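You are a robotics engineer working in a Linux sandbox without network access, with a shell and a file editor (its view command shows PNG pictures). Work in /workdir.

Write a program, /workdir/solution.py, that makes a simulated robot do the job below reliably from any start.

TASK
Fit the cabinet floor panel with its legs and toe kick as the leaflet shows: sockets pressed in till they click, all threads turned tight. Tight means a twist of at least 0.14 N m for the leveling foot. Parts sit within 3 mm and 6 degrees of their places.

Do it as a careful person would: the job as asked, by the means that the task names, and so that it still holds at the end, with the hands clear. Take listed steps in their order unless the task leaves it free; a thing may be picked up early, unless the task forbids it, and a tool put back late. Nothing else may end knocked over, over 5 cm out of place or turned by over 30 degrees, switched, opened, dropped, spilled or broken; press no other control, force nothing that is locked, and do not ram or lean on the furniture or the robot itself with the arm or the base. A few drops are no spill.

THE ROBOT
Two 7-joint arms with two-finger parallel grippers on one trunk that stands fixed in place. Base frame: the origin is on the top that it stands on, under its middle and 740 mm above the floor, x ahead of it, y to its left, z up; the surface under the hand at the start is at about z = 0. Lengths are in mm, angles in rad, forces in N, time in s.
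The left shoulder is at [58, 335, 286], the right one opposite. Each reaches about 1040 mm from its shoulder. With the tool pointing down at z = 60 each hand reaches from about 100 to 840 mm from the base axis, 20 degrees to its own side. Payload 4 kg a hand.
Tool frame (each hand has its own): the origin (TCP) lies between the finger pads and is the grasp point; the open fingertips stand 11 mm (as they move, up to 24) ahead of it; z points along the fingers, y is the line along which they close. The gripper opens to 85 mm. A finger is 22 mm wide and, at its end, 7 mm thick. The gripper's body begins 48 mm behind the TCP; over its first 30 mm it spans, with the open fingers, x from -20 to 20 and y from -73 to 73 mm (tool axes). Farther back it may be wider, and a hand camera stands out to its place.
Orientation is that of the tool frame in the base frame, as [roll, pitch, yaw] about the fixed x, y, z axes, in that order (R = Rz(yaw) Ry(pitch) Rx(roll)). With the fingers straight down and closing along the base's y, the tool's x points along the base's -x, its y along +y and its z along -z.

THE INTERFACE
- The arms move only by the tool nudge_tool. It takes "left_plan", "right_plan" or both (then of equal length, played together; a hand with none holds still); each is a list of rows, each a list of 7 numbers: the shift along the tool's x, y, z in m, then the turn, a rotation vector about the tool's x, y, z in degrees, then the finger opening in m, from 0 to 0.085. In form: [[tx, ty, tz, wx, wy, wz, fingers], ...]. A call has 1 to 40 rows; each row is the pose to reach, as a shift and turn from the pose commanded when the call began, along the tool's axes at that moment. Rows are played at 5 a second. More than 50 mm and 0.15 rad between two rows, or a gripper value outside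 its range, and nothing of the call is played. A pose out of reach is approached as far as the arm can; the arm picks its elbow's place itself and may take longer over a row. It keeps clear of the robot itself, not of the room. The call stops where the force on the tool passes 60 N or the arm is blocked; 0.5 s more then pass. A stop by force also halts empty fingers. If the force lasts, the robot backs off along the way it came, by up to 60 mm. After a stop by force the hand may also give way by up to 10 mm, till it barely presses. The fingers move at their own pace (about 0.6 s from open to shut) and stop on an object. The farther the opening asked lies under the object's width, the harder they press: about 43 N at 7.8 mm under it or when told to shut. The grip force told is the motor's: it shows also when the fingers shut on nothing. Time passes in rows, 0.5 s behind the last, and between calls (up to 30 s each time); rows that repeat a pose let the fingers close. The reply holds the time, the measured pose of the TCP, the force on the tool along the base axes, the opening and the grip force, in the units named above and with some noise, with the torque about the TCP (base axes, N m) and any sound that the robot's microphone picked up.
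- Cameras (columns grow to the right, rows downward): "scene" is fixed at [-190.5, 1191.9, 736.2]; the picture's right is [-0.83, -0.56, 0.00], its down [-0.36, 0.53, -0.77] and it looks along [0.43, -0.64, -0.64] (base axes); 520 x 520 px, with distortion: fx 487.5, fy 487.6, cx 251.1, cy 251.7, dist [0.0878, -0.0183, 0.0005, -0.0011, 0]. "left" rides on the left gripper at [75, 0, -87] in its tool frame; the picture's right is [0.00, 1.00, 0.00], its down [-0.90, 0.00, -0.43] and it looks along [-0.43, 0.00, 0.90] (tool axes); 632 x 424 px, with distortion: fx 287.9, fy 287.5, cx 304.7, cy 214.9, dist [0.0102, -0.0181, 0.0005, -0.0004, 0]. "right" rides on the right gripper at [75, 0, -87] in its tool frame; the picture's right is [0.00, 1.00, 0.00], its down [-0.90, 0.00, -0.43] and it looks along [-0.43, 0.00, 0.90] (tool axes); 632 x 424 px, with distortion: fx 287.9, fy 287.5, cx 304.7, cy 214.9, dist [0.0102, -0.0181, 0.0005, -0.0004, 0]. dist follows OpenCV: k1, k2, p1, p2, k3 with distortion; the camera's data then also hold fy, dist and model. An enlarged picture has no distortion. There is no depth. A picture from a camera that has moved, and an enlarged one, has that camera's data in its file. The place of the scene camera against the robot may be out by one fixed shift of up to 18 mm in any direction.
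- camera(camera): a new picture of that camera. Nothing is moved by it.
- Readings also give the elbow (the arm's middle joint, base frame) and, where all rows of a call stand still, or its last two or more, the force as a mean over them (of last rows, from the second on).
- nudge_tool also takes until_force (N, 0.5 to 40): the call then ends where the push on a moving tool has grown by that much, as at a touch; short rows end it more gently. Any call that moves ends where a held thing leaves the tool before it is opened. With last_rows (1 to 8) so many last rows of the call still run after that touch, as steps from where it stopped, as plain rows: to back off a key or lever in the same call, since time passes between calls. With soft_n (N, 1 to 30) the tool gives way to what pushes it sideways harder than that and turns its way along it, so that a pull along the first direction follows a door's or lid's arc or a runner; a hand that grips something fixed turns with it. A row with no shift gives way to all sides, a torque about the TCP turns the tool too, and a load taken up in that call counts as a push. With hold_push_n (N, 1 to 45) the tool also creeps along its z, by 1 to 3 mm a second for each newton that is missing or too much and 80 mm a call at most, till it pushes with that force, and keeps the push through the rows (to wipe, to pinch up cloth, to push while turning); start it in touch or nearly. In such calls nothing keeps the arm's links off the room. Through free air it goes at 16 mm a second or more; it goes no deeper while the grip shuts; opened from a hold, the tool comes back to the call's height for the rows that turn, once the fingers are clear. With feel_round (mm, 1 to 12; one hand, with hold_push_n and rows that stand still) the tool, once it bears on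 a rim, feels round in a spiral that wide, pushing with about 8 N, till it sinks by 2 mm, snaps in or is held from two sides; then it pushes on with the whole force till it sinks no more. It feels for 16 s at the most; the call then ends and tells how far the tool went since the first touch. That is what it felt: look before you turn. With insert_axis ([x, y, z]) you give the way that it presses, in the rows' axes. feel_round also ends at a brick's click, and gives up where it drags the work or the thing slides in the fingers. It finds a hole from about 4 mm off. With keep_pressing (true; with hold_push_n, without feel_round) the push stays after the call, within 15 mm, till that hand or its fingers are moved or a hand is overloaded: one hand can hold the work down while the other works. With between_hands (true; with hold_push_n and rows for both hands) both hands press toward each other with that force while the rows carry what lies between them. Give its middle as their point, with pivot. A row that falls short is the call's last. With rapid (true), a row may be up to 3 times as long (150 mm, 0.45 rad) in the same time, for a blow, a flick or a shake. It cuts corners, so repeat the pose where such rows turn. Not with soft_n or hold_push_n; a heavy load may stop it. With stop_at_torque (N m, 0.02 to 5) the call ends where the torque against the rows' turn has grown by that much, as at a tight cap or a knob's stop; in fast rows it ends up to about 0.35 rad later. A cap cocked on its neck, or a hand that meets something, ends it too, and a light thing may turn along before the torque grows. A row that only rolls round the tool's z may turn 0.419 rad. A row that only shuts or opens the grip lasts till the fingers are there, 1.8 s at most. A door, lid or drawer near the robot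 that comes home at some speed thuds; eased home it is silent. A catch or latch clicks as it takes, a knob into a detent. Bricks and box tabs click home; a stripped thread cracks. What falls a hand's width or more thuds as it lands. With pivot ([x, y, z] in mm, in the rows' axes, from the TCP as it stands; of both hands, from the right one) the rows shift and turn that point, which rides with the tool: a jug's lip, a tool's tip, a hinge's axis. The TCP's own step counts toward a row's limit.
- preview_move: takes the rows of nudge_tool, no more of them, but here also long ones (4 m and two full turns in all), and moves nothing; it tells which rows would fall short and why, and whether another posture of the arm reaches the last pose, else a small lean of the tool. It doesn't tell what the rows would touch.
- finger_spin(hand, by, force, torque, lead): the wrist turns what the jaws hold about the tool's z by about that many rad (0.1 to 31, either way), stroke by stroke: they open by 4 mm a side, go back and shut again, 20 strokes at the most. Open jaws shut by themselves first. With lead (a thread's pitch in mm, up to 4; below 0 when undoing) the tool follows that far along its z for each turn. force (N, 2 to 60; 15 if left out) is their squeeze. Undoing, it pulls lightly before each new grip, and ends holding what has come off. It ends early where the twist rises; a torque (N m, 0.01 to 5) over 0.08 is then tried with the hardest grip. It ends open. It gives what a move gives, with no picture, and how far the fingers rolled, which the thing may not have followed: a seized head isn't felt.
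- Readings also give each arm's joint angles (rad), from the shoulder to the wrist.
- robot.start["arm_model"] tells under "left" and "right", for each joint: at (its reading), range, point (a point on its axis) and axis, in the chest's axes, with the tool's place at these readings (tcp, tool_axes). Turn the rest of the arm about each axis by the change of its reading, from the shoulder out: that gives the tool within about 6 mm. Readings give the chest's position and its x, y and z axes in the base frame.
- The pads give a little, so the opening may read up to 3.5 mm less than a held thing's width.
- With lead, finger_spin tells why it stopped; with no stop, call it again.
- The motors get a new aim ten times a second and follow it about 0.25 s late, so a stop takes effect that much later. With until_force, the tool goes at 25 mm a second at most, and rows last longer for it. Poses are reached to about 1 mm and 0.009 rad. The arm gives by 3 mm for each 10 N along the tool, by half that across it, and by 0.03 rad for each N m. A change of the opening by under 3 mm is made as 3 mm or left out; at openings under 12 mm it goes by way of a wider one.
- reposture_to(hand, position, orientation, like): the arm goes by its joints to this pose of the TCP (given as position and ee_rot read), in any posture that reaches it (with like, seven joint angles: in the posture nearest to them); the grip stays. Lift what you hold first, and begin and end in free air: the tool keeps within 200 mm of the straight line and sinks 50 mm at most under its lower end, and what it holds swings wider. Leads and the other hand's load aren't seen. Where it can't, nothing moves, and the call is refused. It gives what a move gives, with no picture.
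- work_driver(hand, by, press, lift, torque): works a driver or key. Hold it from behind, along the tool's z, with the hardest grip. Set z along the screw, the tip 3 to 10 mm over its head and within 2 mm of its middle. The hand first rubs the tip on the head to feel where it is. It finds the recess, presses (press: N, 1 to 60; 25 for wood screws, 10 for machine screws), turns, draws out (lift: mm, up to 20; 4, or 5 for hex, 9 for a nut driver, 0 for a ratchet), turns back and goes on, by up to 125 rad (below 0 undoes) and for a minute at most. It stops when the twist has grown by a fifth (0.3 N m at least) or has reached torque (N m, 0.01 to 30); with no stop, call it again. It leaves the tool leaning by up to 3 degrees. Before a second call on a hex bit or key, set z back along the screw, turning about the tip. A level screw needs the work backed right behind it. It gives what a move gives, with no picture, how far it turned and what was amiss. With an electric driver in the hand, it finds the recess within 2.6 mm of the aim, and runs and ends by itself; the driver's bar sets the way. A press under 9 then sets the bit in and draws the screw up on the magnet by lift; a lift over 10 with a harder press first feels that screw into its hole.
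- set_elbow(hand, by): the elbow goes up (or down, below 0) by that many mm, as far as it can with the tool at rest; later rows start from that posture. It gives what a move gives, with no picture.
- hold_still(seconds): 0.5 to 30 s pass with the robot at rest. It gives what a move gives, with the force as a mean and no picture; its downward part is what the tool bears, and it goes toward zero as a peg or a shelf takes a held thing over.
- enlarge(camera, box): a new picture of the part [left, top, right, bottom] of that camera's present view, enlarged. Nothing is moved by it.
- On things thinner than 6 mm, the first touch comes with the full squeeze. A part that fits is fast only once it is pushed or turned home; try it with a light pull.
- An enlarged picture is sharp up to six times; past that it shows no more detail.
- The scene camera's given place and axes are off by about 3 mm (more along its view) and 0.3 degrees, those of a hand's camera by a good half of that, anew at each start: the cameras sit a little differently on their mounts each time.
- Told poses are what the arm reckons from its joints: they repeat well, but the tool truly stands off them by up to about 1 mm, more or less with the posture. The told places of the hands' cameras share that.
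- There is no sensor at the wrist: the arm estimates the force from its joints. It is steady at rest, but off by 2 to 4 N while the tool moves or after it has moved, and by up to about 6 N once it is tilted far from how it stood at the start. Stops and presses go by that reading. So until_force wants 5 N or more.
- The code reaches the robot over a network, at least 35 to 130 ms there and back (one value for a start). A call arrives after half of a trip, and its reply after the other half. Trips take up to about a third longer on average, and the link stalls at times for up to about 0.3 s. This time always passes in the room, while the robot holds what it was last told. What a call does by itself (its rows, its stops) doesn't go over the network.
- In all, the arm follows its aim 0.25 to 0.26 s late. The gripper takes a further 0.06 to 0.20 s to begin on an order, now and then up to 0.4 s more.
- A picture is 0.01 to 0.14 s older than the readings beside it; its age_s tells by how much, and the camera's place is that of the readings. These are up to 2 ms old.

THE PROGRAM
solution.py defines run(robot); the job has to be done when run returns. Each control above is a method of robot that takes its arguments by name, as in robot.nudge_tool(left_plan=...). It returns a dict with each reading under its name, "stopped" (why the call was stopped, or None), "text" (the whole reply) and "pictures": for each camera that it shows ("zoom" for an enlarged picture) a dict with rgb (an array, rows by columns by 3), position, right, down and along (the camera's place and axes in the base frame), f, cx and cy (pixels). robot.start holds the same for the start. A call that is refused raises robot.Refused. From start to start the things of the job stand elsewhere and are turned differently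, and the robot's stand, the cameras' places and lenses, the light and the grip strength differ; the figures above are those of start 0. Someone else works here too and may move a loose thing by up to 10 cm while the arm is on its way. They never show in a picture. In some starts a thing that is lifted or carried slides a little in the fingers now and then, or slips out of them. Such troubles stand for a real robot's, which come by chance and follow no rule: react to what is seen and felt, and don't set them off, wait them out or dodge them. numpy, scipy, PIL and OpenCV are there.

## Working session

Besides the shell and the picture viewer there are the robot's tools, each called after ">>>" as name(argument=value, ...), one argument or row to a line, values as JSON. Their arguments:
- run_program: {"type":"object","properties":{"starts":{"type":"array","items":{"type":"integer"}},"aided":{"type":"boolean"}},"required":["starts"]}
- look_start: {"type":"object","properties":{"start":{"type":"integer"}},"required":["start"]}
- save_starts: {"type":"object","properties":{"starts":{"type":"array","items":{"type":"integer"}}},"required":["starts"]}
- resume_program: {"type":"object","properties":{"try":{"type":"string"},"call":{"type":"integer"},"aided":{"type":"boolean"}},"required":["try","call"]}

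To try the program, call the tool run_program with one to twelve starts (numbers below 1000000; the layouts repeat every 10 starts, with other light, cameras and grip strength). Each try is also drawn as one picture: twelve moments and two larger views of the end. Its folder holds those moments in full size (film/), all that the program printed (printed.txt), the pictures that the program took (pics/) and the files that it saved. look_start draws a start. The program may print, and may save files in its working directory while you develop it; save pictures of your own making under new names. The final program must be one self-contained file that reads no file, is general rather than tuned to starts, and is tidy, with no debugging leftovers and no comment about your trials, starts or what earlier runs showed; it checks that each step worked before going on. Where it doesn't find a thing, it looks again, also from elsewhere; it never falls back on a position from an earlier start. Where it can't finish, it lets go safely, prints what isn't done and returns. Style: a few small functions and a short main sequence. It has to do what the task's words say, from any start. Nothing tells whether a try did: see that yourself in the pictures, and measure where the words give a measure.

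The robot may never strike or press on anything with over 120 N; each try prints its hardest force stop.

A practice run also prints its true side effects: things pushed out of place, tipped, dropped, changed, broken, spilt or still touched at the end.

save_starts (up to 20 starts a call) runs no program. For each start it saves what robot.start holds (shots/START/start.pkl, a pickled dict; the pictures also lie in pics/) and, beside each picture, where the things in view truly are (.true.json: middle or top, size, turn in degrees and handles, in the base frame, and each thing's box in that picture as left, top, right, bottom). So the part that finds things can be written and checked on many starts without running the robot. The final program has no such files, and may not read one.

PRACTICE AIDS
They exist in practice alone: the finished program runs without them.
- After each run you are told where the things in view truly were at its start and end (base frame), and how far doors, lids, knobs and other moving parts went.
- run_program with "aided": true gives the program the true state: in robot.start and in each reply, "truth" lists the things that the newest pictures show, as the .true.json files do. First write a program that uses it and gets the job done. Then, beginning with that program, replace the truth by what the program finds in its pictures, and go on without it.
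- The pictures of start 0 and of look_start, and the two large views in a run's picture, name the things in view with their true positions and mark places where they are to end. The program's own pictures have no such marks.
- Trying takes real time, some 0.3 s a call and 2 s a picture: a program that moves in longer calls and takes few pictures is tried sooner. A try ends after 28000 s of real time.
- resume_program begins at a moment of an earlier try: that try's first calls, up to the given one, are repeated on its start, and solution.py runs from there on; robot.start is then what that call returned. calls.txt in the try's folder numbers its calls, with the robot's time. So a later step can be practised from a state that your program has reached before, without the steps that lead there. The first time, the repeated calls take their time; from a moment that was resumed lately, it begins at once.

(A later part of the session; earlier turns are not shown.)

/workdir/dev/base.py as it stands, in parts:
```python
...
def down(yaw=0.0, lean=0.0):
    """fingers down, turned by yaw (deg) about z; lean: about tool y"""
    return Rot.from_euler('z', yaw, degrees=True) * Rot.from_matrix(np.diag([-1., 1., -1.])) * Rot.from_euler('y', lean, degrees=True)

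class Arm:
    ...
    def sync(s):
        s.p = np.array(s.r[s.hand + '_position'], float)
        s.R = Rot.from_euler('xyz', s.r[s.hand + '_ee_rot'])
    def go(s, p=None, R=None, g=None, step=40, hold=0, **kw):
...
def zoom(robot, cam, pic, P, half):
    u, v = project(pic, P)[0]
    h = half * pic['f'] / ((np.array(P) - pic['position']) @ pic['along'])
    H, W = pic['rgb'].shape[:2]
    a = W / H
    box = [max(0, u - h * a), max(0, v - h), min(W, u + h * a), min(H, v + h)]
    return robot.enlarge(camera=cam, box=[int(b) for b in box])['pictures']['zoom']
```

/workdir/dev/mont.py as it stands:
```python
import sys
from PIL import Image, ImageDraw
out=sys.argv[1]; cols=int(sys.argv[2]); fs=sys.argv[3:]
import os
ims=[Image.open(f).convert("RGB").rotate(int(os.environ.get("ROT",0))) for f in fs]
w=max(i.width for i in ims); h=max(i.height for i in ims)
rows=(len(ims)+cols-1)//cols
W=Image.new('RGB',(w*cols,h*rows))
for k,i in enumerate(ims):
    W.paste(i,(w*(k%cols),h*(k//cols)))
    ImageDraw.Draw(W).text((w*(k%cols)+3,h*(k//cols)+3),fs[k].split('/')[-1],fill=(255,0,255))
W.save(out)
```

View /workdir/m.png

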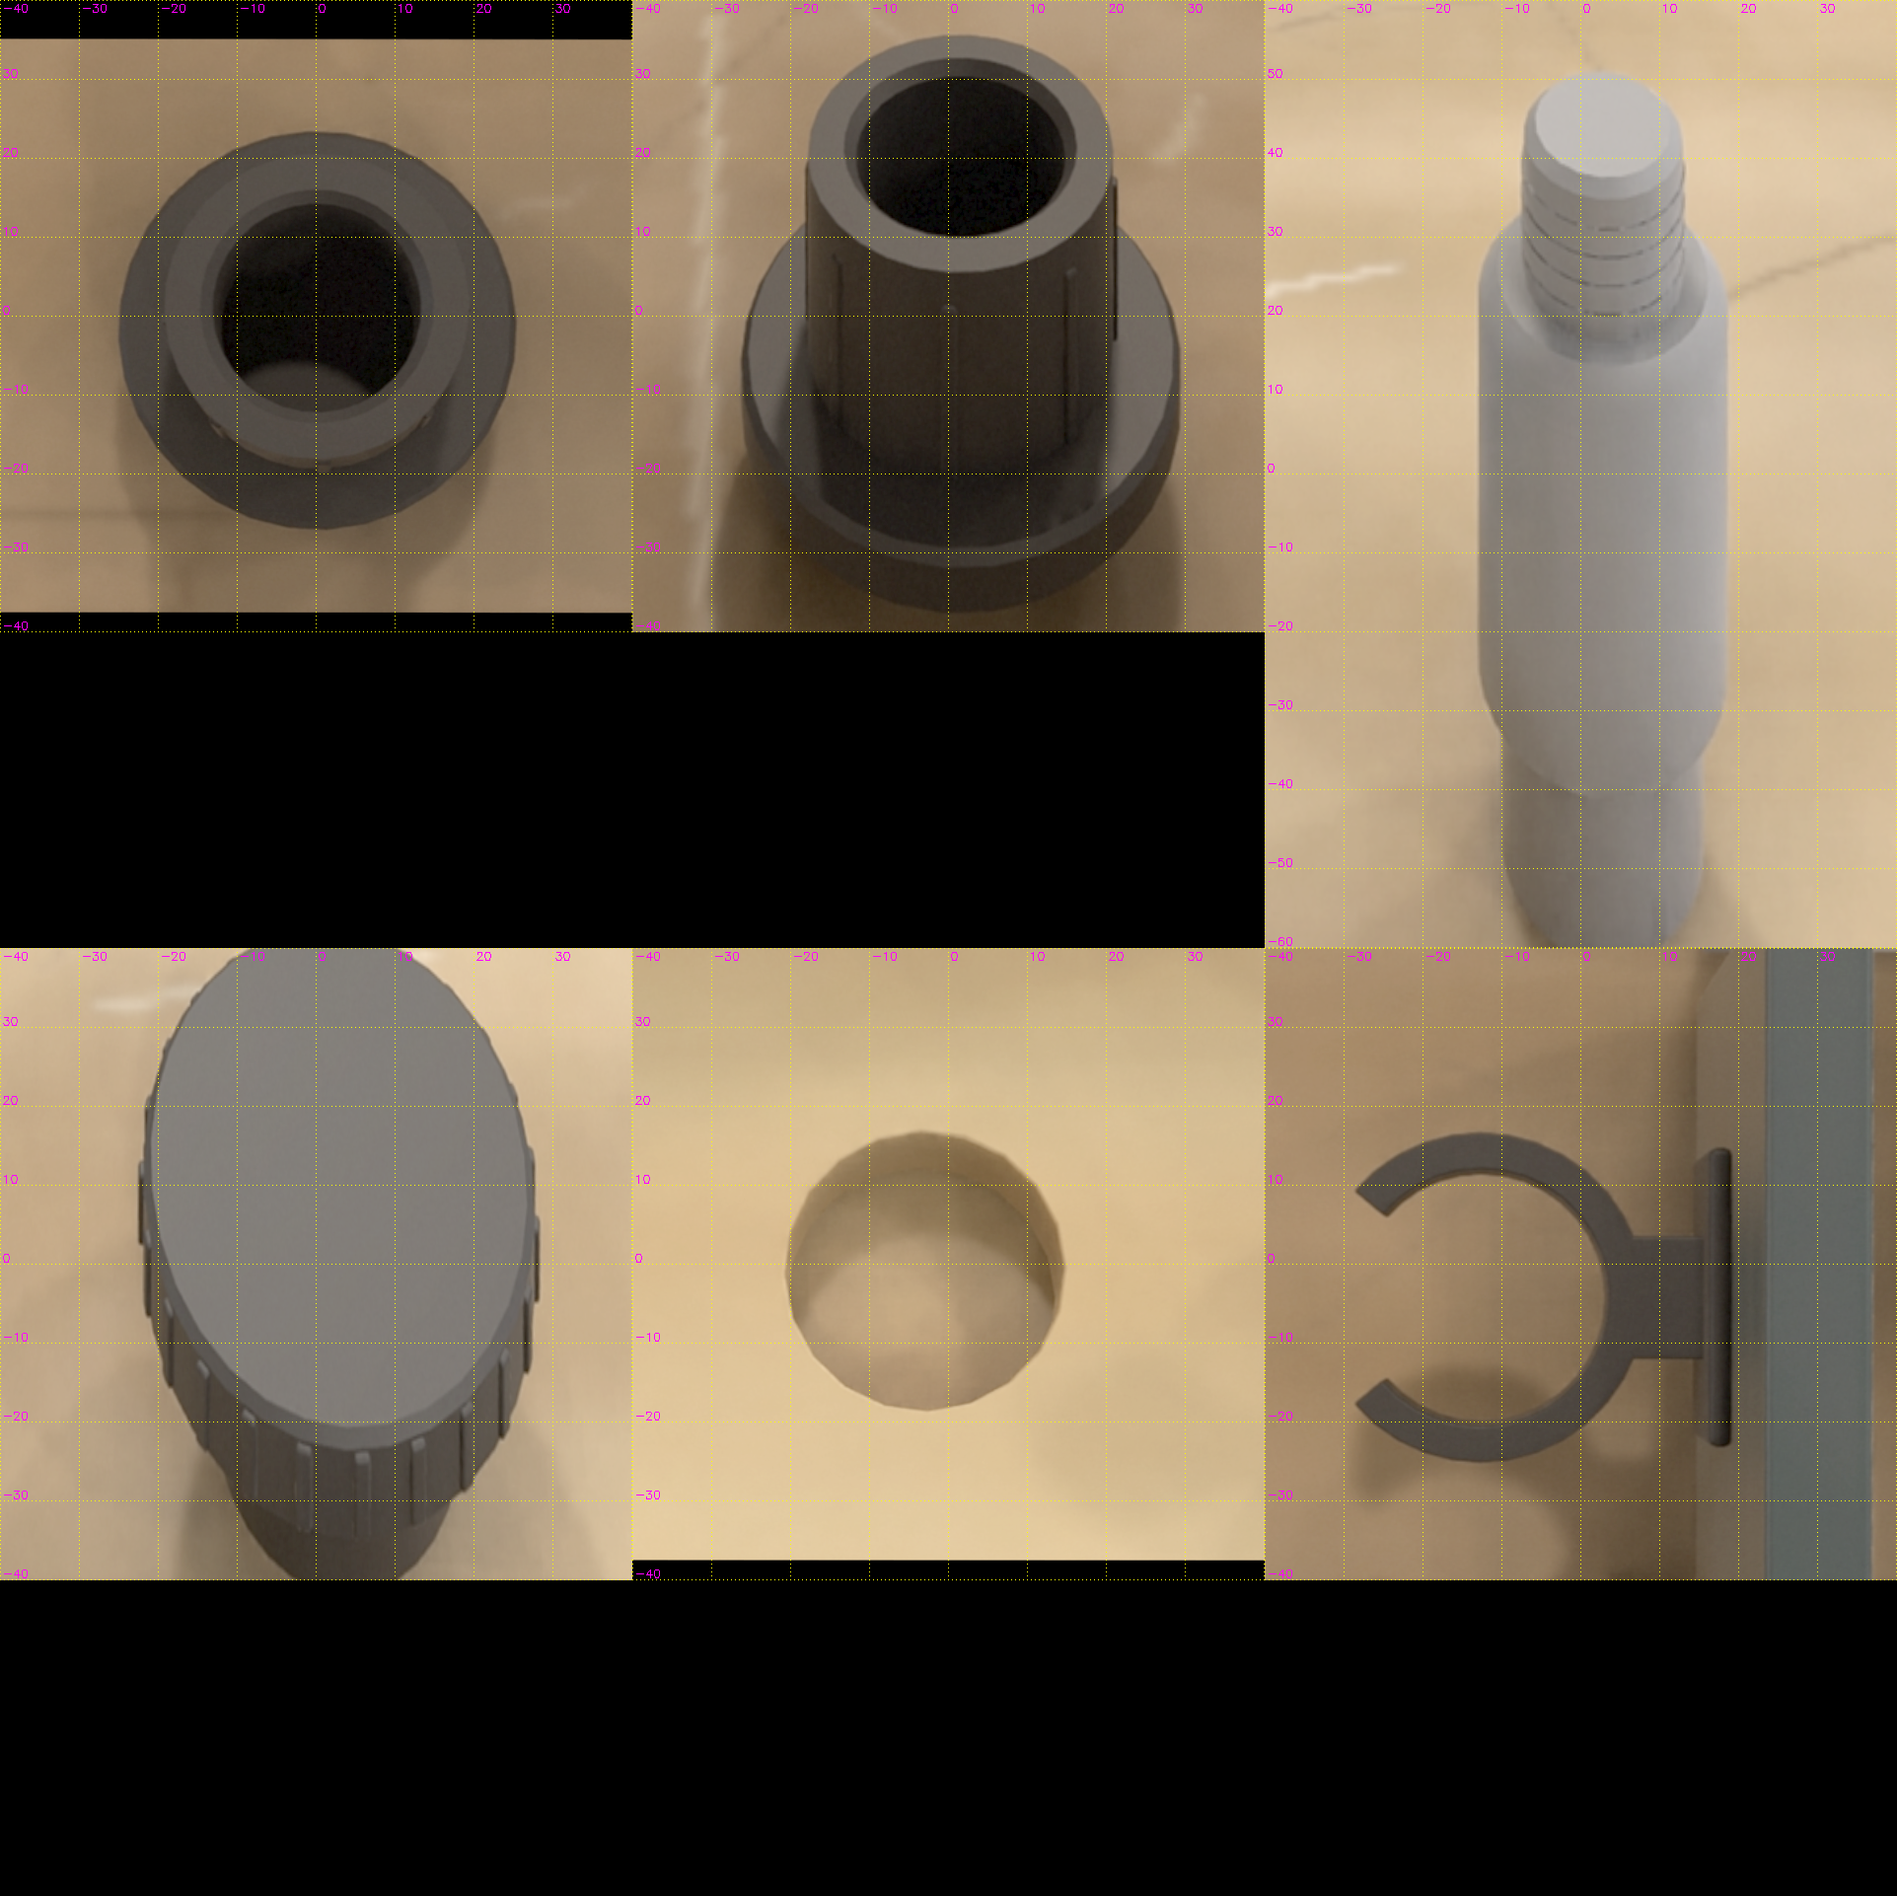

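View /workdir/m2.png

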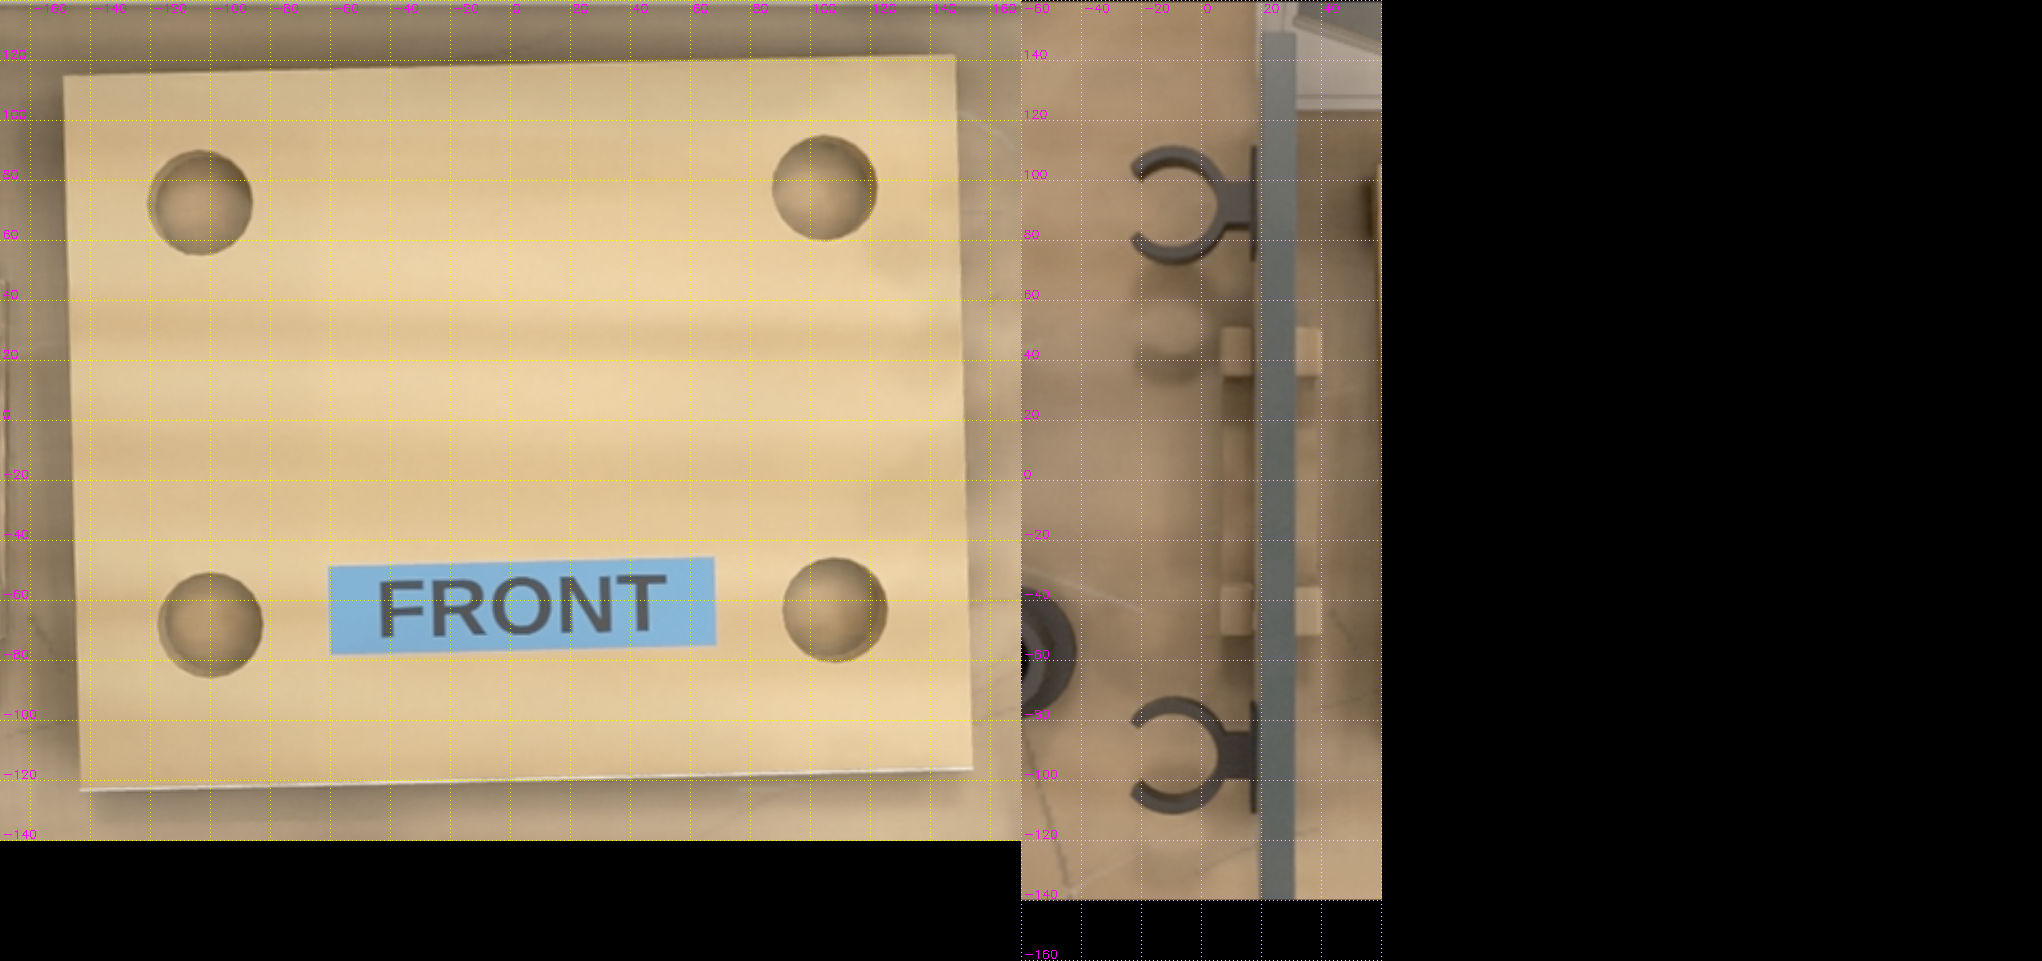

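```bash
cd /workdir && cat >> dev/base.py <<'EOF'

def rep(A, tag=''):
    r = A.r; h = A.hand
    extra = [l for l in r['text'].split('\n') if not l.startswith(('left', 'right', 'chest', 'time'))]
    print(tag, r['time'], r[h + '_position'], 'F', r[h + '_wrist_force'], 'T', r[h + '_torque'], 'gap', r[h + '_finger_gap'], r[h + '_grip_force'], 'J7', r[h + '_joint angles'][6], extra)
def truth(robot, cam, name):
    r = robot.camera(camera=cam)
    for t in r['truth']:
        if name in t['name']: print('   ', t)
    return r['pictures'][cam]
EOF
cat dev/base.py > solution.py; cat >> solution.py <<'EOF'

def hole(u, v):
    return np.array([364, -22, 0]) + Rot.from_euler('z', -88.67, degrees=True).apply([u, v, 0])
def run(robot):
    L = Arm(robot, 'left'); Rr = Arm(robot, 'right')
    Rr.go([300, -350, 300], down(-90))
    L.go([387, 312, 200], down(-90))
    pic = robot.camera(camera='left')['pictures']['left']
    L.go([387, 312, 43], g=60); rep(L, 'down')
    pic = robot.camera(camera='left')['pictures']['left']
    L.go(g=28); rep(L, 'grip')
    L.go([387, 312, 170]); rep(L, 'lift')
    pic = truth(robot, 'left', 'socket')
    zoom(robot, 'left', pic, L.p, 40)
    h = hole(-105, -66)
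    L.go(h + [0, 0, 170]); rep(L, 'over')
    pic = robot.camera(camera='left')['pictures']['left']
    L.go(h + [0, 0, 68], hold=2); rep(L, 'near')
    pic = robot.camera(camera='left')['pictures']['left']
    L.go(h + [0, 0, 45], step=2, until_force=6); rep(L, 'touch')
    truth(robot, 'left', 'socket')
    L.go(hold=3, hold_push_n=40, feel_round=4); L.sync(); rep(L, 'feel')
    truth(robot, 'left', 'socket')
    L.go(hold=6, hold_push_n=45); L.sync(); rep(L, 'push')
    truth(robot, 'left', 'socket')
    L.go(g=60); rep(L, 'open')
    L.go(h + [0, 0, 170])
    truth(robot, 'left', '')
EOF
```

```text
(no output)
```

>>> run_program(
  starts=[3],
  aided=true,
)

```text
start 3: the program ran to its end; ended at 40 s after 22 calls; force stops 0; side effects: none; picture: runs/005_start3/film.png
truly, at the start (base frame, mm): cabinet floor panel middle [364.0, -22.0, 10.0], turned -89.0 degrees; cabinet leg middle [453.0, -227.0, 47.0], turned 119.0 degrees; cabinet leg middle [371.0, -223.0, 47.0], turned -89.0 degrees; cabinet leg middle [541.0, -335.0, 47.0], turned -61.0 degrees; toe kick middle [350.0, 199.0, 52.0], turned 0.0 degrees; leg socket middle [280.0, 283.0, 21.0], turned 103.0 degrees; leg socket middle [387.0, 312.0, 21.0], turned -177.0 degrees; leveling foot middle [268.0, -271.0, 16.0], turned -94.0 degrees; leg socket middle [168.0, 335.0, 21.0], turned -147.0 degrees; leveling foot middle [314.0, -348.0, 16.0], turned 84.0 degrees; leg socket middle [572.0, 312.0, 21.0], turned -94.0 degrees; leveling foot middle [390.0, -349.0, 16.0], turned -103.0 degrees; leaflet middle [604.0, -30.0, 133.0], turned -90.0 degrees; bumper tin middle [425.0, 485.0, 10.0], turned -90.0 degrees; wax carton middle [357.0, 485.0, 9.0], turned -88.0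 degrees; pin carton middle [290.0, 485.0, 10.0], turned -94.0 degrees
truly, at the end (base frame, mm): cabinet floor panel middle [364.0, -22.0, 10.0], turned -89.0 degrees; cabinet leg middle [453.0, -227.0, 47.0], turned 119.0 degrees; cabinet leg middle [371.0, -223.0, 47.0], turned -89.0 degrees; cabinet leg middle [541.0, -335.0, 47.0], turned -61.0 degrees; cabinet leg middle [202.0, -213.0, 47.0], turned -81.0 degrees; toe kick middle [350.0, 199.0, 52.0], turned 0.0 degrees; leg socket middle [280.0, 283.0, 21.0], turned 103.0 degrees; leveling foot middle [156.0, 10.0, 16.0], turned -127.0 degrees; leg socket middle [318.0, 77.0, 40.0], turned -179.0 degrees; leveling foot middle [268.0, -271.0, 16.0], turned -94.0 degrees; leg socket middle [168.0, 335.0, 21.0], turned -147.0 degrees; leveling foot middle [314.0, -348.0, 16.0], turned 84.0 degrees; leg socket middle [572.0, 312.0, 21.0], turned -94.0 degrees; leveling foot middle [390.0, -349.0, 16.0], turned -103.0 degrees; wall tile middle [295.0, -483.0, 5.0], turned -88.0 degrees; leaflet middle [604.0, -30.0, 133.0], turned -90.0 degrees
, 41.0]}
    {'name': 'leg socket', 'centre': [572.0, 312.0, 21.0], 'size': [56.0, 56.0, 41.0], 'yaw': -94.0, 'tilt': 0, 'foot_top_z': [0.0, 41.0]}
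open 37.7 [318.9, 68.5, 58.6] F [-0.2, -1.2, 0.7] T [0.09, 0.2, 0.27] gap 60.8 0.1 J7 2.562 []
    {'name': 'cabinet floor panel', 'centre': [364.0, -22.0, 10.0], 'size': [300.0, 240.0, 19.0], 'yaw': -89.0, 'tilt': 0, 'foot_top_z': [0.0, 19.0]}
    {'name': 'cabinet leg', 'centre': [453.0, -227.0, 47.0], 'size': [32.0, 32.0, 93.0], 'yaw': 119.0, 'tilt': 0, 'foot_top_z': [0.0, 93.0]}
    {'name': 'cabinet leg', 'centre': [371.0, -223.0, 47.0], 'size': [32.0, 32.0, 93.0], 'yaw': -89.0, 'tilt': 0, 'foot_top_z': [0.0, 93.0]}
    {'name': 'cabinet leg', 'centre': [541.0, -335.0, 47.0], 'size': [32.0, 32.0, 93.0], 'yaw': -61.0, 'tilt': 0, 'foot_top_z': [0.0, 93.0]}
    {'name': 'cabinet leg', 'centre': [202.0, -213.0, 47.0], 'size': [32.0, 32.0, 93.0], 'yaw': -81.0, 'tilt': 0, 'foot_top_z': [0.0, 93.0]}
    {'name': 'toe kick', 'centre': [350.0, 199.0, 52.0], 'size': [300.0, 60.0, 92.0], 'yaw': 0.0, 'tilt': 0, 'foot_top_z': [6.0, 98.0]}
    {'name': 'leg socket', 'centre': [280.0, 283.0, 21.0], 'size': [56.0, 56.0, 41.0], 'yaw': 103.0, 'tilt': 0, 'foot_top_z': [0.0, 41.0]}
    {'name': 'leveling foot', 'centre': [156.0, 10.0, 16.0], 'size': [50.0, 50.0, 32.0], 'yaw': -127.0, 'tilt': 0, 'foot_top_z': [0.0, 32.0]}
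    {'name': 'leg socket', 'centre': [318.0, 77.0, 40.0], 'size': [56.0, 56.0, 41.0], 'yaw': -179.0, 'tilt': 0, 'foot_top_z': [19.0, 60.0]}
    {'name': 'leveling foot', 'centre': [268.0, -271.0, 16.0], 'size': [50.0, 50.0, 32.0], 'yaw': -94.0, 'tilt': 0, 'foot_top_z': [0.0, 32.0]}
    {'name': 'leg socket', 'centre': [168.0, 335.0, 21.0], 'size': [56.0, 56.0, 41.0], 'yaw': -147.0, 'tilt': 0, 'foot_top_z': [0.0, 41.0]}
    {'name': 'leveling foot', 'centre': [314.0, -348.0, 16.0], 'size': [50.0, 50.0, 32.0], 'yaw': 84.0, 'tilt': 0, 'foot_top_z': [0.0, 32.0]}
    {'name': 'leg socket', 'centre': [572.0, 312.0, 21.0], 'size': [56.0, 56.0, 41.0], 'yaw': -94.0, 'tilt': 0, 'foot_top_z': [0.0, 41.0]}
    {'name': 'leveling foot', 'centre': [390.0, -349.0, 16.0], 'size': [50.0, 50.0, 32.0], 'yaw': -103.0, 'tilt': 0, 'foot_top_z': [0.0, 32.0]}
    {'name': 'wall tile', 'centre': [295.0, -483.0, 5.0], 'size': [104.0, 50.0, 9.0], 'yaw': -88.0, 'tilt': 0, 'foot_top_z': [0.0, 9.0]}
    {'name': 'leaflet', 'centre': [604.0, -30.0, 133.0], 'size': [420.0, 193.0, 265.0], 'yaw': -90.0, 'tilt': 0, 'foot_top_z': [0.0, 265.0]}
```

```bash
cd /workdir && d=$(ls -d runs/* | tail -1); cat $d/printed.txt; python3 dev/mont.py m.png 3 $(ls $d/pics/*.png | grep -v /000_)
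```

```text
down 7.7 [387.7, 306.0, 46.8] F [0.0, -0.7, -0.5] T [0.13, 0.09, 0.09] gap 60.5 0.1 J7 3.065 []
grip 8.9 [387.5, 305.7, 47.6] F [-0.3, -1.1, 1.1] T [0.2, -0.07, 0.07] gap 38.8 38.8 J7 3.063 []
lift 10.4 [387.6, 305.1, 174.7] F [0.2, -0.6, -0.5] T [0.18, 0.07, -0.09] gap 38.8 39.8 J7 3.06 []
    {'name': 'leg socket', 'centre': [280.0, 283.0, 21.0], 'size': [56.0, 56.0, 41.0], 'yaw': 103.0, 'tilt': 0, 'foot_top_z': [0.0, 41.0]}
    {'name': 'leg socket', 'centre': [386.0, 312.0, 148.0], 'size': [56.0, 56.0, 41.0], 'yaw': -178.0, 'tilt': 0, 'foot_top_z': [127.0, 168.0]}
    {'name': 'leg socket', 'centre': [168.0, 335.0, 21.0], 'size': [56.0, 56.0, 41.0], 'yaw': -147.0, 'tilt': 0, 'foot_top_z': [0.0, 41.0]}
    {'name': 'leg socket', 'centre': [572.0, 312.0, 21.0], 'size': [56.0, 56.0, 41.0], 'yaw': -94.0, 'tilt': 0, 'foot_top_z': [0.0, 41.0]}
over 13.3 [318.2, 68.7, 174.3] F [-0.3, -1.3, 0.3] T [0.14, 0.1, 0.0] gap 38.8 39.6 J7 2.639 []
near 15.1 [317.9, 68.9, 72.9] F [-0.2, -1.7, 0.2] T [0.25, 0.17, 0.07] gap 38.8 39.0 J7 2.557 []
STOP stopped in row 6 (left hand): the force on the tool changed by as much as was asked; the commanded pose now lies on the row's line, as far along as the tool got
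touch 16.9 [318.4, 68.6, 66.6] F [-0.8, -2.1, 1.3] T [0.22, 0.1, 0.08] gap 38.8 39.5 J7 2.555 ["stopped in row 6 (left hand): the force on the tool changed by as much as was asked; the commanded pose now lies on the row's line, as far along as the tool got"]
    {'name': 'leg socket', 'centre': [280.0, 283.0, 21.0], 'size': [56.0, 56.0, 41.0], 'yaw': 103.0, 'tilt': 0, 'foot_top_z': [0.0, 41.0]}
    {'name': 'leg socket', 'centre': [317.0, 76.0, 40.0], 'size': [56.0, 56.0, 41.0], 'yaw': -178.0, 'tilt': 0, 'foot_top_z': [19.0, 60.0]}
    {'name': 'leg socket', 'centre': [168.0, 335.0, 21.0], 'size': [56.0, 56.0, 41.0], 'yaw': -147.0, 'tilt': 0, 'foot_top_z': [0.0, 41.0]}
    {'name': 'leg socket', 'centre': [572.0, 312.0, 21.0], 'size': [56.0, 56.0, 41.0], 'yaw': -94.0, 'tilt': 0, 'foot_top_z': [0.0, 41.0]}
feel 34.0 [318.5, 70.0, 66.1] F [-1.5, -0.2, 9.2] T [0.34, 0.28, -0.01] gap 38.8 38.9 J7 2.58 ['the left tool went since the first touch: [0.0, 1.3, -0.6]']
    {'name': 'leg socket', 'centre': [280.0, 283.0, 21.0], 'size': [56.0, 56.0, 41.0], 'yaw': 103.0, 'tilt': 0, 'foot_top_z': [0.0, 41.0]}
    {'name': 'leg socket', 'centre': [318.0, 77.0, 40.0], 'size': [56.0, 56.0, 41.0], 'yaw': -179.0, 'tilt': 0, 'foot_top_z': [19.0, 60.0]}
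    {'name': 'leg socket', 'centre': [168.0, 335.0, 21.0], 'size': [56.0, 56.0, 41.0], 'yaw': -147.0, 'tilt': 0, 'foot_top_z': [0.0, 41.0]}
    {'name': 'leg socket', 'centre': [572.0, 312.0, 21.0], 'size': [56.0, 56.0, 41.0], 'yaw': -94.0, 'tilt': 0, 'foot_top_z': [0.0, 41.0]}
push 36.0 [318.7, 68.6, 58.7] F [-6.4, 6.1, 45.0] T [0.36, 0.12, 0.15] gap 38.8 39.8 J7 2.56 []
    {'name': 'leg socket', 'centre': [280.0, 283.0, 21.0], 'size': [56.0, 56.0, 41.0], 'yaw': 103.0, 'tilt': 0, 'foot_top_z': [0.0, 41.0]}
    {'name': 'leg socket', 'centre': [318.0, 77.0, 40.0], 'size': [56.0, 56.0, 41.0], 'yaw': -178.0, 'tilt': 0, 'foot_top_z': [19.0, 60.0]}
    {'name': 'leg socket', 'centre': [168.0, 335.0, 21.0], 'size': [56.0, 56.0, 41.0], 'yaw': -147.0, 'tilt': 0, 'foot_top_z': [0.0, 41.0]}
    {'name': 'leg socket', 'centre': [572.0, 312.0, 21.0], 'size': [56.0, 56.0, 41.0], 'yaw': -94.0, 'tilt': 0, 'foot_top_z': [0.0, 41.0]}
open 37.7 [318.9, 68.5, 58.6] F [-0.2, -1.2, 0.7] T [0.09, 0.2, 0.27] gap 60.8 0.1 J7 2.562 []
    {'name': 'cabinet floor panel', 'centre': [364.0, -22.0, 10.0], 'size': [300.0, 240.0, 19.0], 'yaw': -89.0, 'tilt': 0, 'foot_top_z': [0.0, 19.0]}
    {'name': 'cabinet leg', 'centre': [453.0, -227.0, 47.0], 'size': [32.0, 32.0, 93.0], 'yaw': 119.0, 'tilt': 0, 'foot_top_z': [0.0, 93.0]}
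    {'name': 'cabinet leg', 'centre': [371.0, -223.0, 47.0], 'size': [32.0, 32.0, 93.0], 'yaw': -89.0, 'tilt': 0, 'foot_top_z': [0.0, 93.0]}
    {'name': 'cabinet leg', 'centre': [541.0, -335.0, 47.0], 'size': [32.0, 32.0, 93.0], 'yaw': -61.0, 'tilt': 0, 'foot_top_z': [0.0, 93.0]}
    {'name': 'cabinet leg', 'centre': [202.0, -213.0, 47.0], 'size': [32.0, 32.0, 93.0], 'yaw': -81.0, 'tilt': 0, 'foot_top_z': [0.0, 93.0]}
    {'name': 'toe kick', 'centre': [350.0, 199.0, 52.0], 'size': [300.0, 60.0, 92.0], 'yaw': 0.0, 'tilt': 0, 'foot_top_z': [6.0, 98.0]}
    {'name': 'leg socket', 'centre': [280.0, 283.0, 21.0], 'size': [56.0, 56.0, 41.0], 'yaw': 103.0, 'tilt': 0, 'foot_top_z': [0.0, 41.0]}
    {'name': 'leveling foot', 'centre': [156.0, 10.0, 16.0], 'size': [50.0, 50.0, 32.0], 'yaw': -127.0, 'tilt': 0, 'foot_top_z': [0.0, 32.0]}
    {'name': 'leg socket', 'centre': [318.0, 77.0, 40.0], 'size': [56.0, 56.0, 41.0], 'yaw': -179.0, 'tilt': 0, 'foot_top_z': [19.0, 60.0]}
    {'name': 'leveling foot', 'centre': [268.0, -271.0, 16.0], 'size': [50.0, 50.0, 32.0], 'yaw': -94.0, 'tilt': 0, 'foot_top_z': [0.0, 32.0]}
    {'name': 'leg socket', 'centre': [168.0, 335.0, 21.0], 'size': [56.0, 56.0, 41.0], 'yaw': -147.0, 'tilt': 0, 'foot_top_z': [0.0, 41.0]}
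    {'name': 'leveling foot', 'centre': [314.0, -348.0, 16.0], 'size': [50.0, 50.0, 32.0], 'yaw': 84.0, 'tilt': 0, 'foot_top_z': [0.0, 32.0]}
    {'name': 'leg socket', 'centre': [572.0, 312.0, 21.0], 'size': [56.0, 56.0, 41.0], 'yaw': -94.0, 'tilt': 0, 'foot_top_z': [0.0, 41.0]}
    {'name': 'leveling foot', 'centre': [390.0, -349.0, 16.0], 'size': [50.0, 50.0, 32.0], 'yaw': -103.0, 'tilt': 0, 'foot_top_z': [0.0, 32.0]}
    {'name': 'wall tile', 'centre': [295.0, -483.0, 5.0], 'size': [104.0, 50.0, 9.0], 'yaw': -88.0, 'tilt': 0, 'foot_top_z': [0.0, 9.0]}
    {'name': 'leaflet', 'centre': [604.0, -30.0, 133.0], 'size': [420.0, 193.0, 265.0], 'yaw': -90.0, 'tilt': 0, 'foot_top_z': [0.0, 265.0]}
```

View /workdir/m.png

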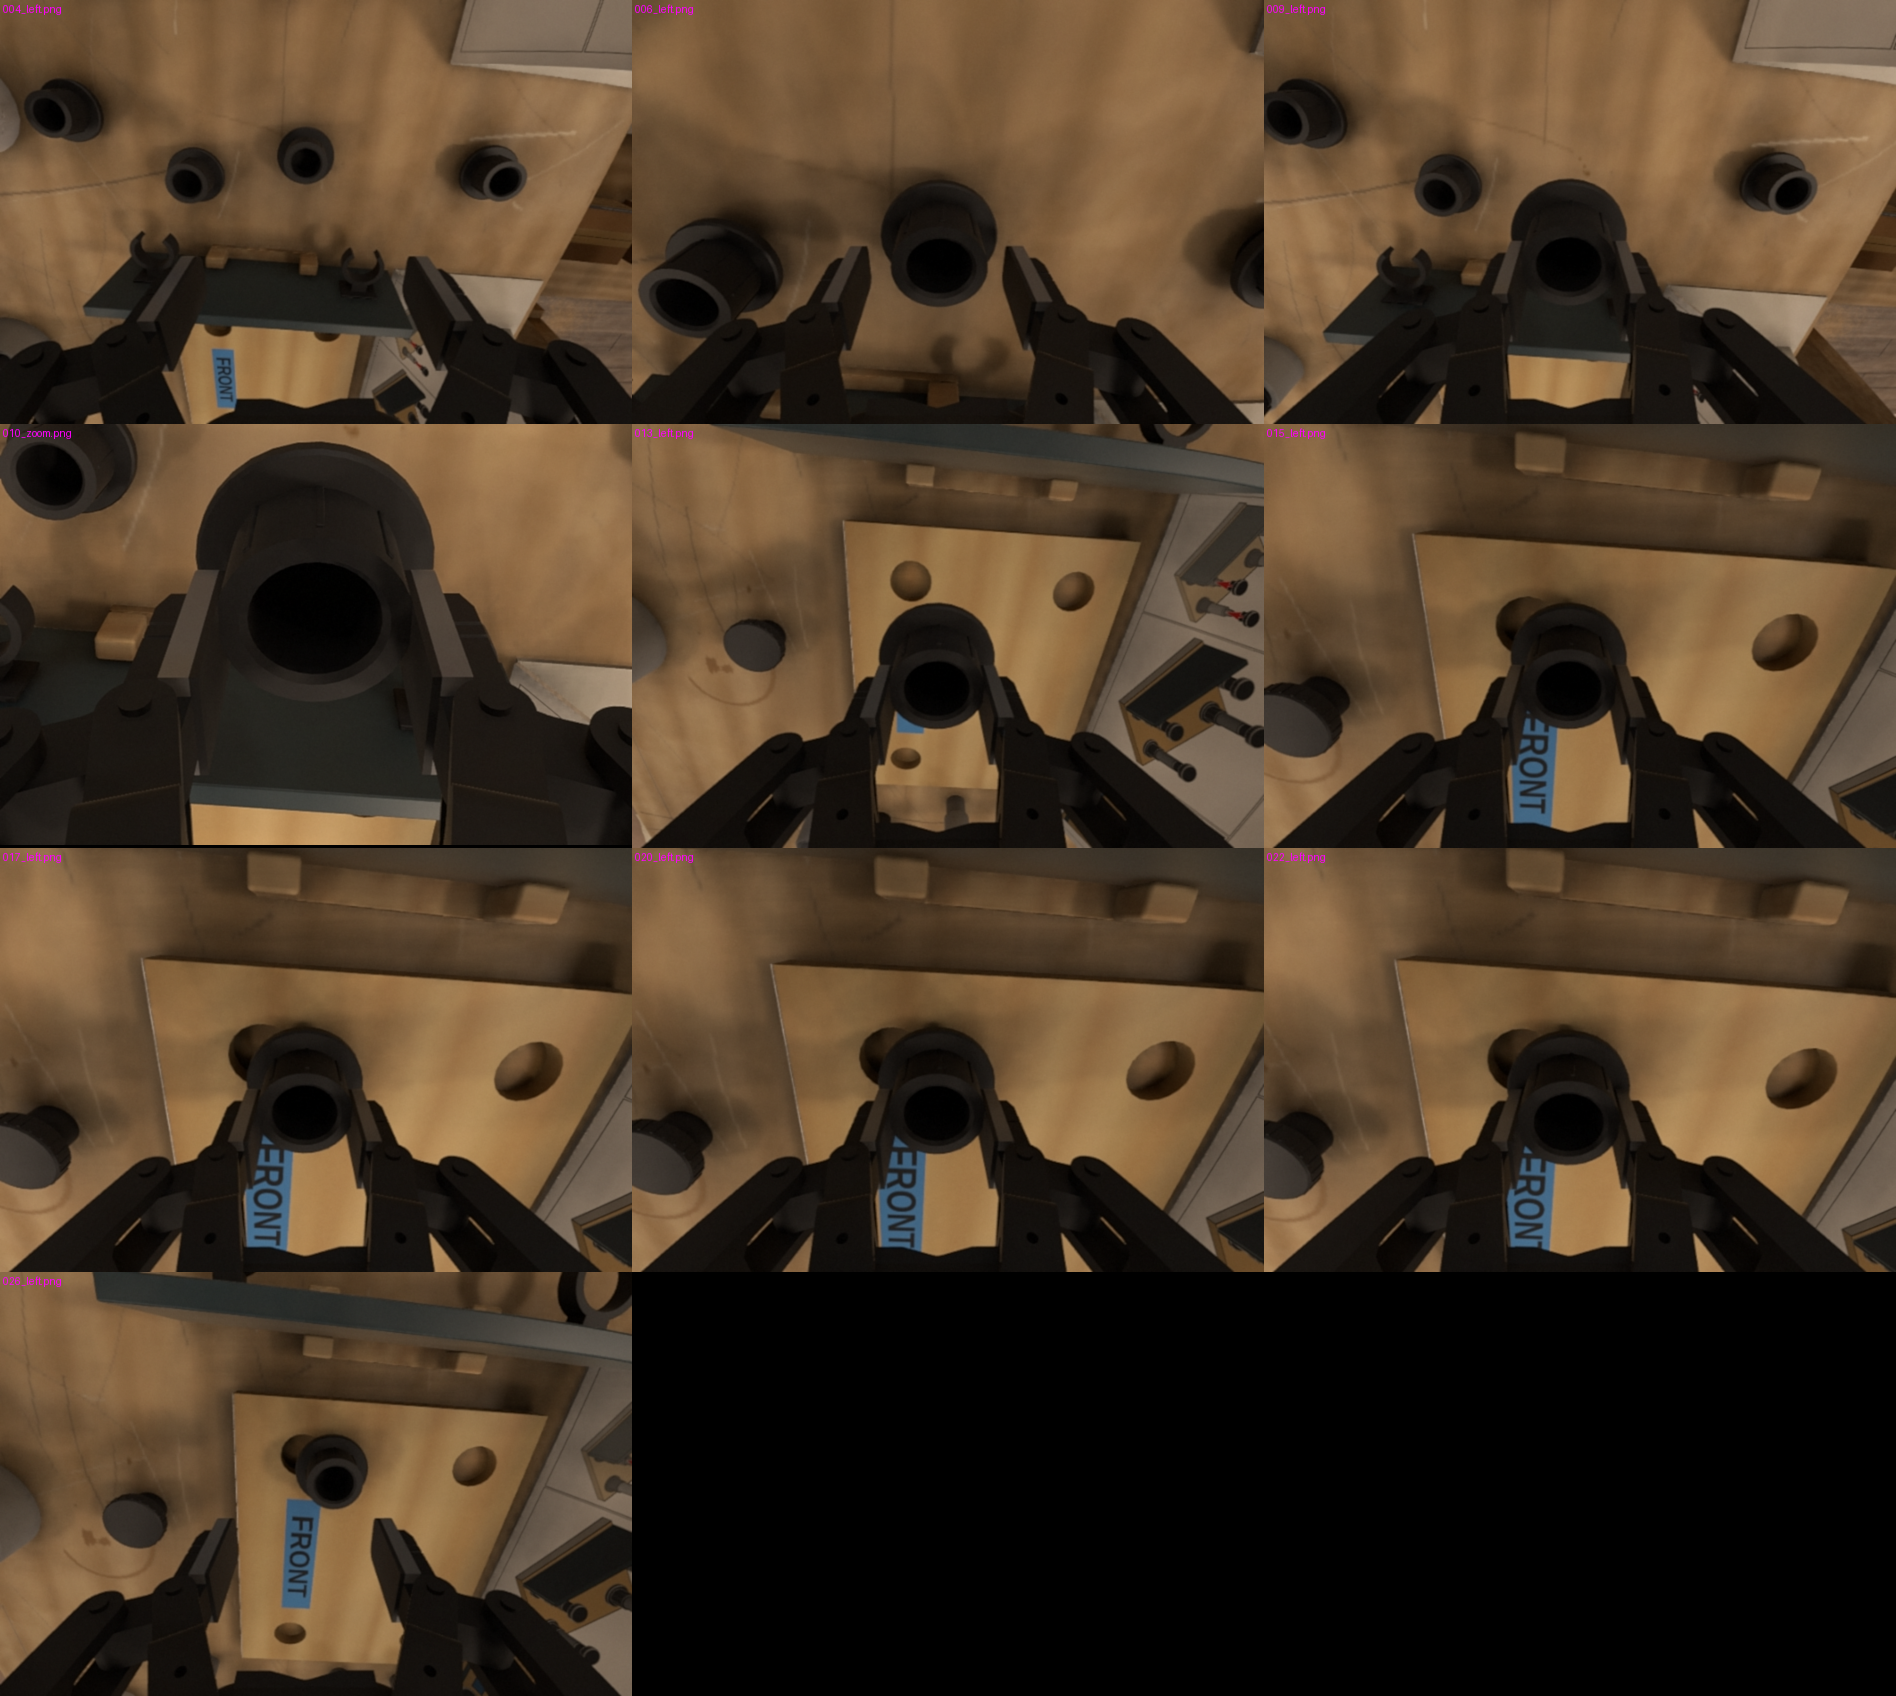

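```bash
cd /workdir && cat > dev/base.py <<'EOF'
import numpy as np, cv2, pickle
from scipy.spatial.transform import Rotation as Rot
np.set_printoptions(precision=2, suppress=True, linewidth=200)
UP = np.array([0., 0, 1])
def down(yaw=0.0, lean=0.0):
    return Rot.from_euler('z', yaw, degrees=True) * Rot.from_euler('y', 180 + lean, degrees=True)

def joints(hand, p, R):
    s = 1 if hand == 'left' else -1
    w = np.array(p) - 309.5 * R.apply(UP) - [60, 330 * s, 286]
    d = np.linalg.norm(w); az = np.arctan2(w[1], w[0])
    bend = np.arccos(np.clip((d * d - 421 ** 2 - 314.5 ** 2) / (2 * 421 * 314.5), -1, 1))
    lift = np.arccos(w[2] / d) - np.arctan2(314.5 * np.sin(bend), 421 + 314.5 * np.cos(bend))
    a, b, c = (Rot.from_euler('ZY', [az, lift + bend]).inv() * R * Rot.from_euler('z', np.pi)).as_euler('ZYZ')
    return np.array([-s * az, lift, 0, bend, s * a, b, s * c])

class Arm:
    def __init__(s, robot, hand):
        s.robot, s.hand = robot, hand
        s.r = robot.start
        s.g = min(0.085, s.r[hand + '_finger_gap'] / 1000)
    @property
    def p(s): return np.array(s.r[s.hand + '_position'], float)
    @property
    def R(s): return Rot.from_euler('xyz', s.r[s.hand + '_ee_rot'])
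    def go(s, p=None, R=None, g=None, step=40, hold=0, **kw):
        d = np.zeros(3) if p is None else s.R.inv().apply(np.array(p, float) - s.p)
        w = np.zeros(3) if R is None else (s.R.inv() * R).as_rotvec()
        if g is not None: s.g = g / 1000
        n = max(1, int(np.ceil(max(np.linalg.norm(d) / step, np.linalg.norm(w) / 0.14))))
        rows = [[*(d * k / n / 1000), *np.degrees(w * k / n), s.g] for k in list(range(1, n + 1)) + [n] * hold]
        s.r = s.robot.nudge_tool(**{s.hand + '_plan': [[float(x) for x in r] for r in rows]}, **kw)
        return s.r
    def jump(s, p, R):
        q = joints(s.hand, p, R)
        s.r = s.robot.reposture_to(hand=s.hand, position=[float(x) for x in p], orientation=[float(x) for x in R.as_euler('xyz')], like=[float(x) for x in q])
        print('jump', q, np.array(s.r[s.hand + '_joint angles']), s.p - p, np.degrees((s.R.inv() * R).as_rotvec()))

CAM = np.array([75., 0, -87])
def project(pic, P):
    d = np.atleast_2d(P) - pic['position']
    x, y = d @ pic['right'] / (d @ pic['along']), d @ pic['down'] / (d @ pic['along'])
    if 'dist' in pic:
        k1, k2, p1, p2, k3 = pic['dist']; r2 = x * x + y * y; k = 1 + k1 * r2 + k2 * r2 * r2
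        x, y = x * k + 2 * p1 * x * y + p2 * (r2 + 2 * x * x), y * k + p1 * (r2 + 2 * y * y) + 2 * p2 * x * y
    return np.stack([pic['cx'] + pic['f'] * x, pic['cy'] + pic.get('fy', pic['f']) * y], -1)
def zoom(robot, cam, pic, P, half):
    u, v = project(pic, P)[0]
    h = half * pic['f'] / ((np.array(P) - pic['position']) @ pic['along'])
    H, W = pic['rgb'].shape[:2]
    a = W / H
    box = [max(0, u - h * a), max(0, v - h), min(W, u + h * a), min(H, v + h)]
    return robot.enlarge(camera=cam, box=[int(b) for b in box])['pictures']['zoom']
def rep(A, tag=''):
    r = A.r; h = A.hand
    extra = [l for l in r['text'].split('\n') if not l.startswith(('left', 'right', 'chest', 'time'))]
    print(tag, r['time'], r[h + '_position'], 'F', r[h + '_wrist_force'], 'T', r[h + '_torque'], 'gap', r[h + '_finger_gap'], r[h + '_grip_force'], 'q', np.array(r[h + '_joint angles']), extra)
def truth(robot, cam, name, near=None):
    r = robot.camera(camera=cam)
    for t in r['truth']:
        if name in t['name'] and (near is None or np.linalg.norm(np.array(t['centre'][:2]) - near[:2]) < 40): print('   ', t['name'], t['centre'], t['yaw'], t['tilt'], t['foot_top_z'])
    return r['pictures'][cam]
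EOF
cat dev/base.py > solution.py; cat >> solution.py <<'EOF'

def hole(u, v):
    return np.array([364, -22, 0]) + Rot.from_euler('z', -88.67, degrees=True).apply([u, v, 0])
def run(robot):
    L = Arm(robot, 'left'); Rr = Arm(robot, 'right')
    Rr.jump([250, -600, 300], down(0))
    for src, h in [([387, 312, 0], hole(-105, -66)), ([280,283,0], hole(105, -66))]:
        src = np.array(src)
        if h[1] < 0:
            L.jump(src + 250 * UP, down(-90, 15)); lean = 15
        else:
            L.jump(src + 250 * UP, down(-90)); lean = 0
        rep(L)
        L.go(src + 100 * UP, down(-90, lean), g=60); rep(L, 'down')
        L.go(src + 43 * UP, down(-90, lean)); rep(L, 'down')
        L.go(g=28); rep(L, 'grip')
        L.go(src + 200 * UP); rep(L, 'lift')
        pic = truth(robot, 'left', 'socket', L.p)
        L.jump(h + 200 * UP, down(-90, lean)); rep(L, 'over')
        L.go(h + 70 * UP, down(-90, lean), hold=2); rep(L, 'near')
        L.go(h + 68 * UP, down(-90, lean), hold=2); rep(L, 'near')
        L.go(h + 45 * UP, step=2, until_force=6); rep(L, 'touch')
        truth(robot, 'left', 'socket', L.p)
        L.go(hold=3, hold_push_n=40, feel_round=4, insert_axis=list(L.R.inv().apply(-UP))); rep(L, 'feel')
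        truth(robot, 'left', 'socket', L.p)
        L.go(L.p - 6 * UP, step=1, until_force=30); rep(L, 'push')
        truth(robot, 'left', 'socket', L.p)
        L.go(g=60); rep(L, 'open')
        L.go(h + 200 * UP)
        truth(robot, 'left', '', L.p)
EOF
```

```text
(no output)
```

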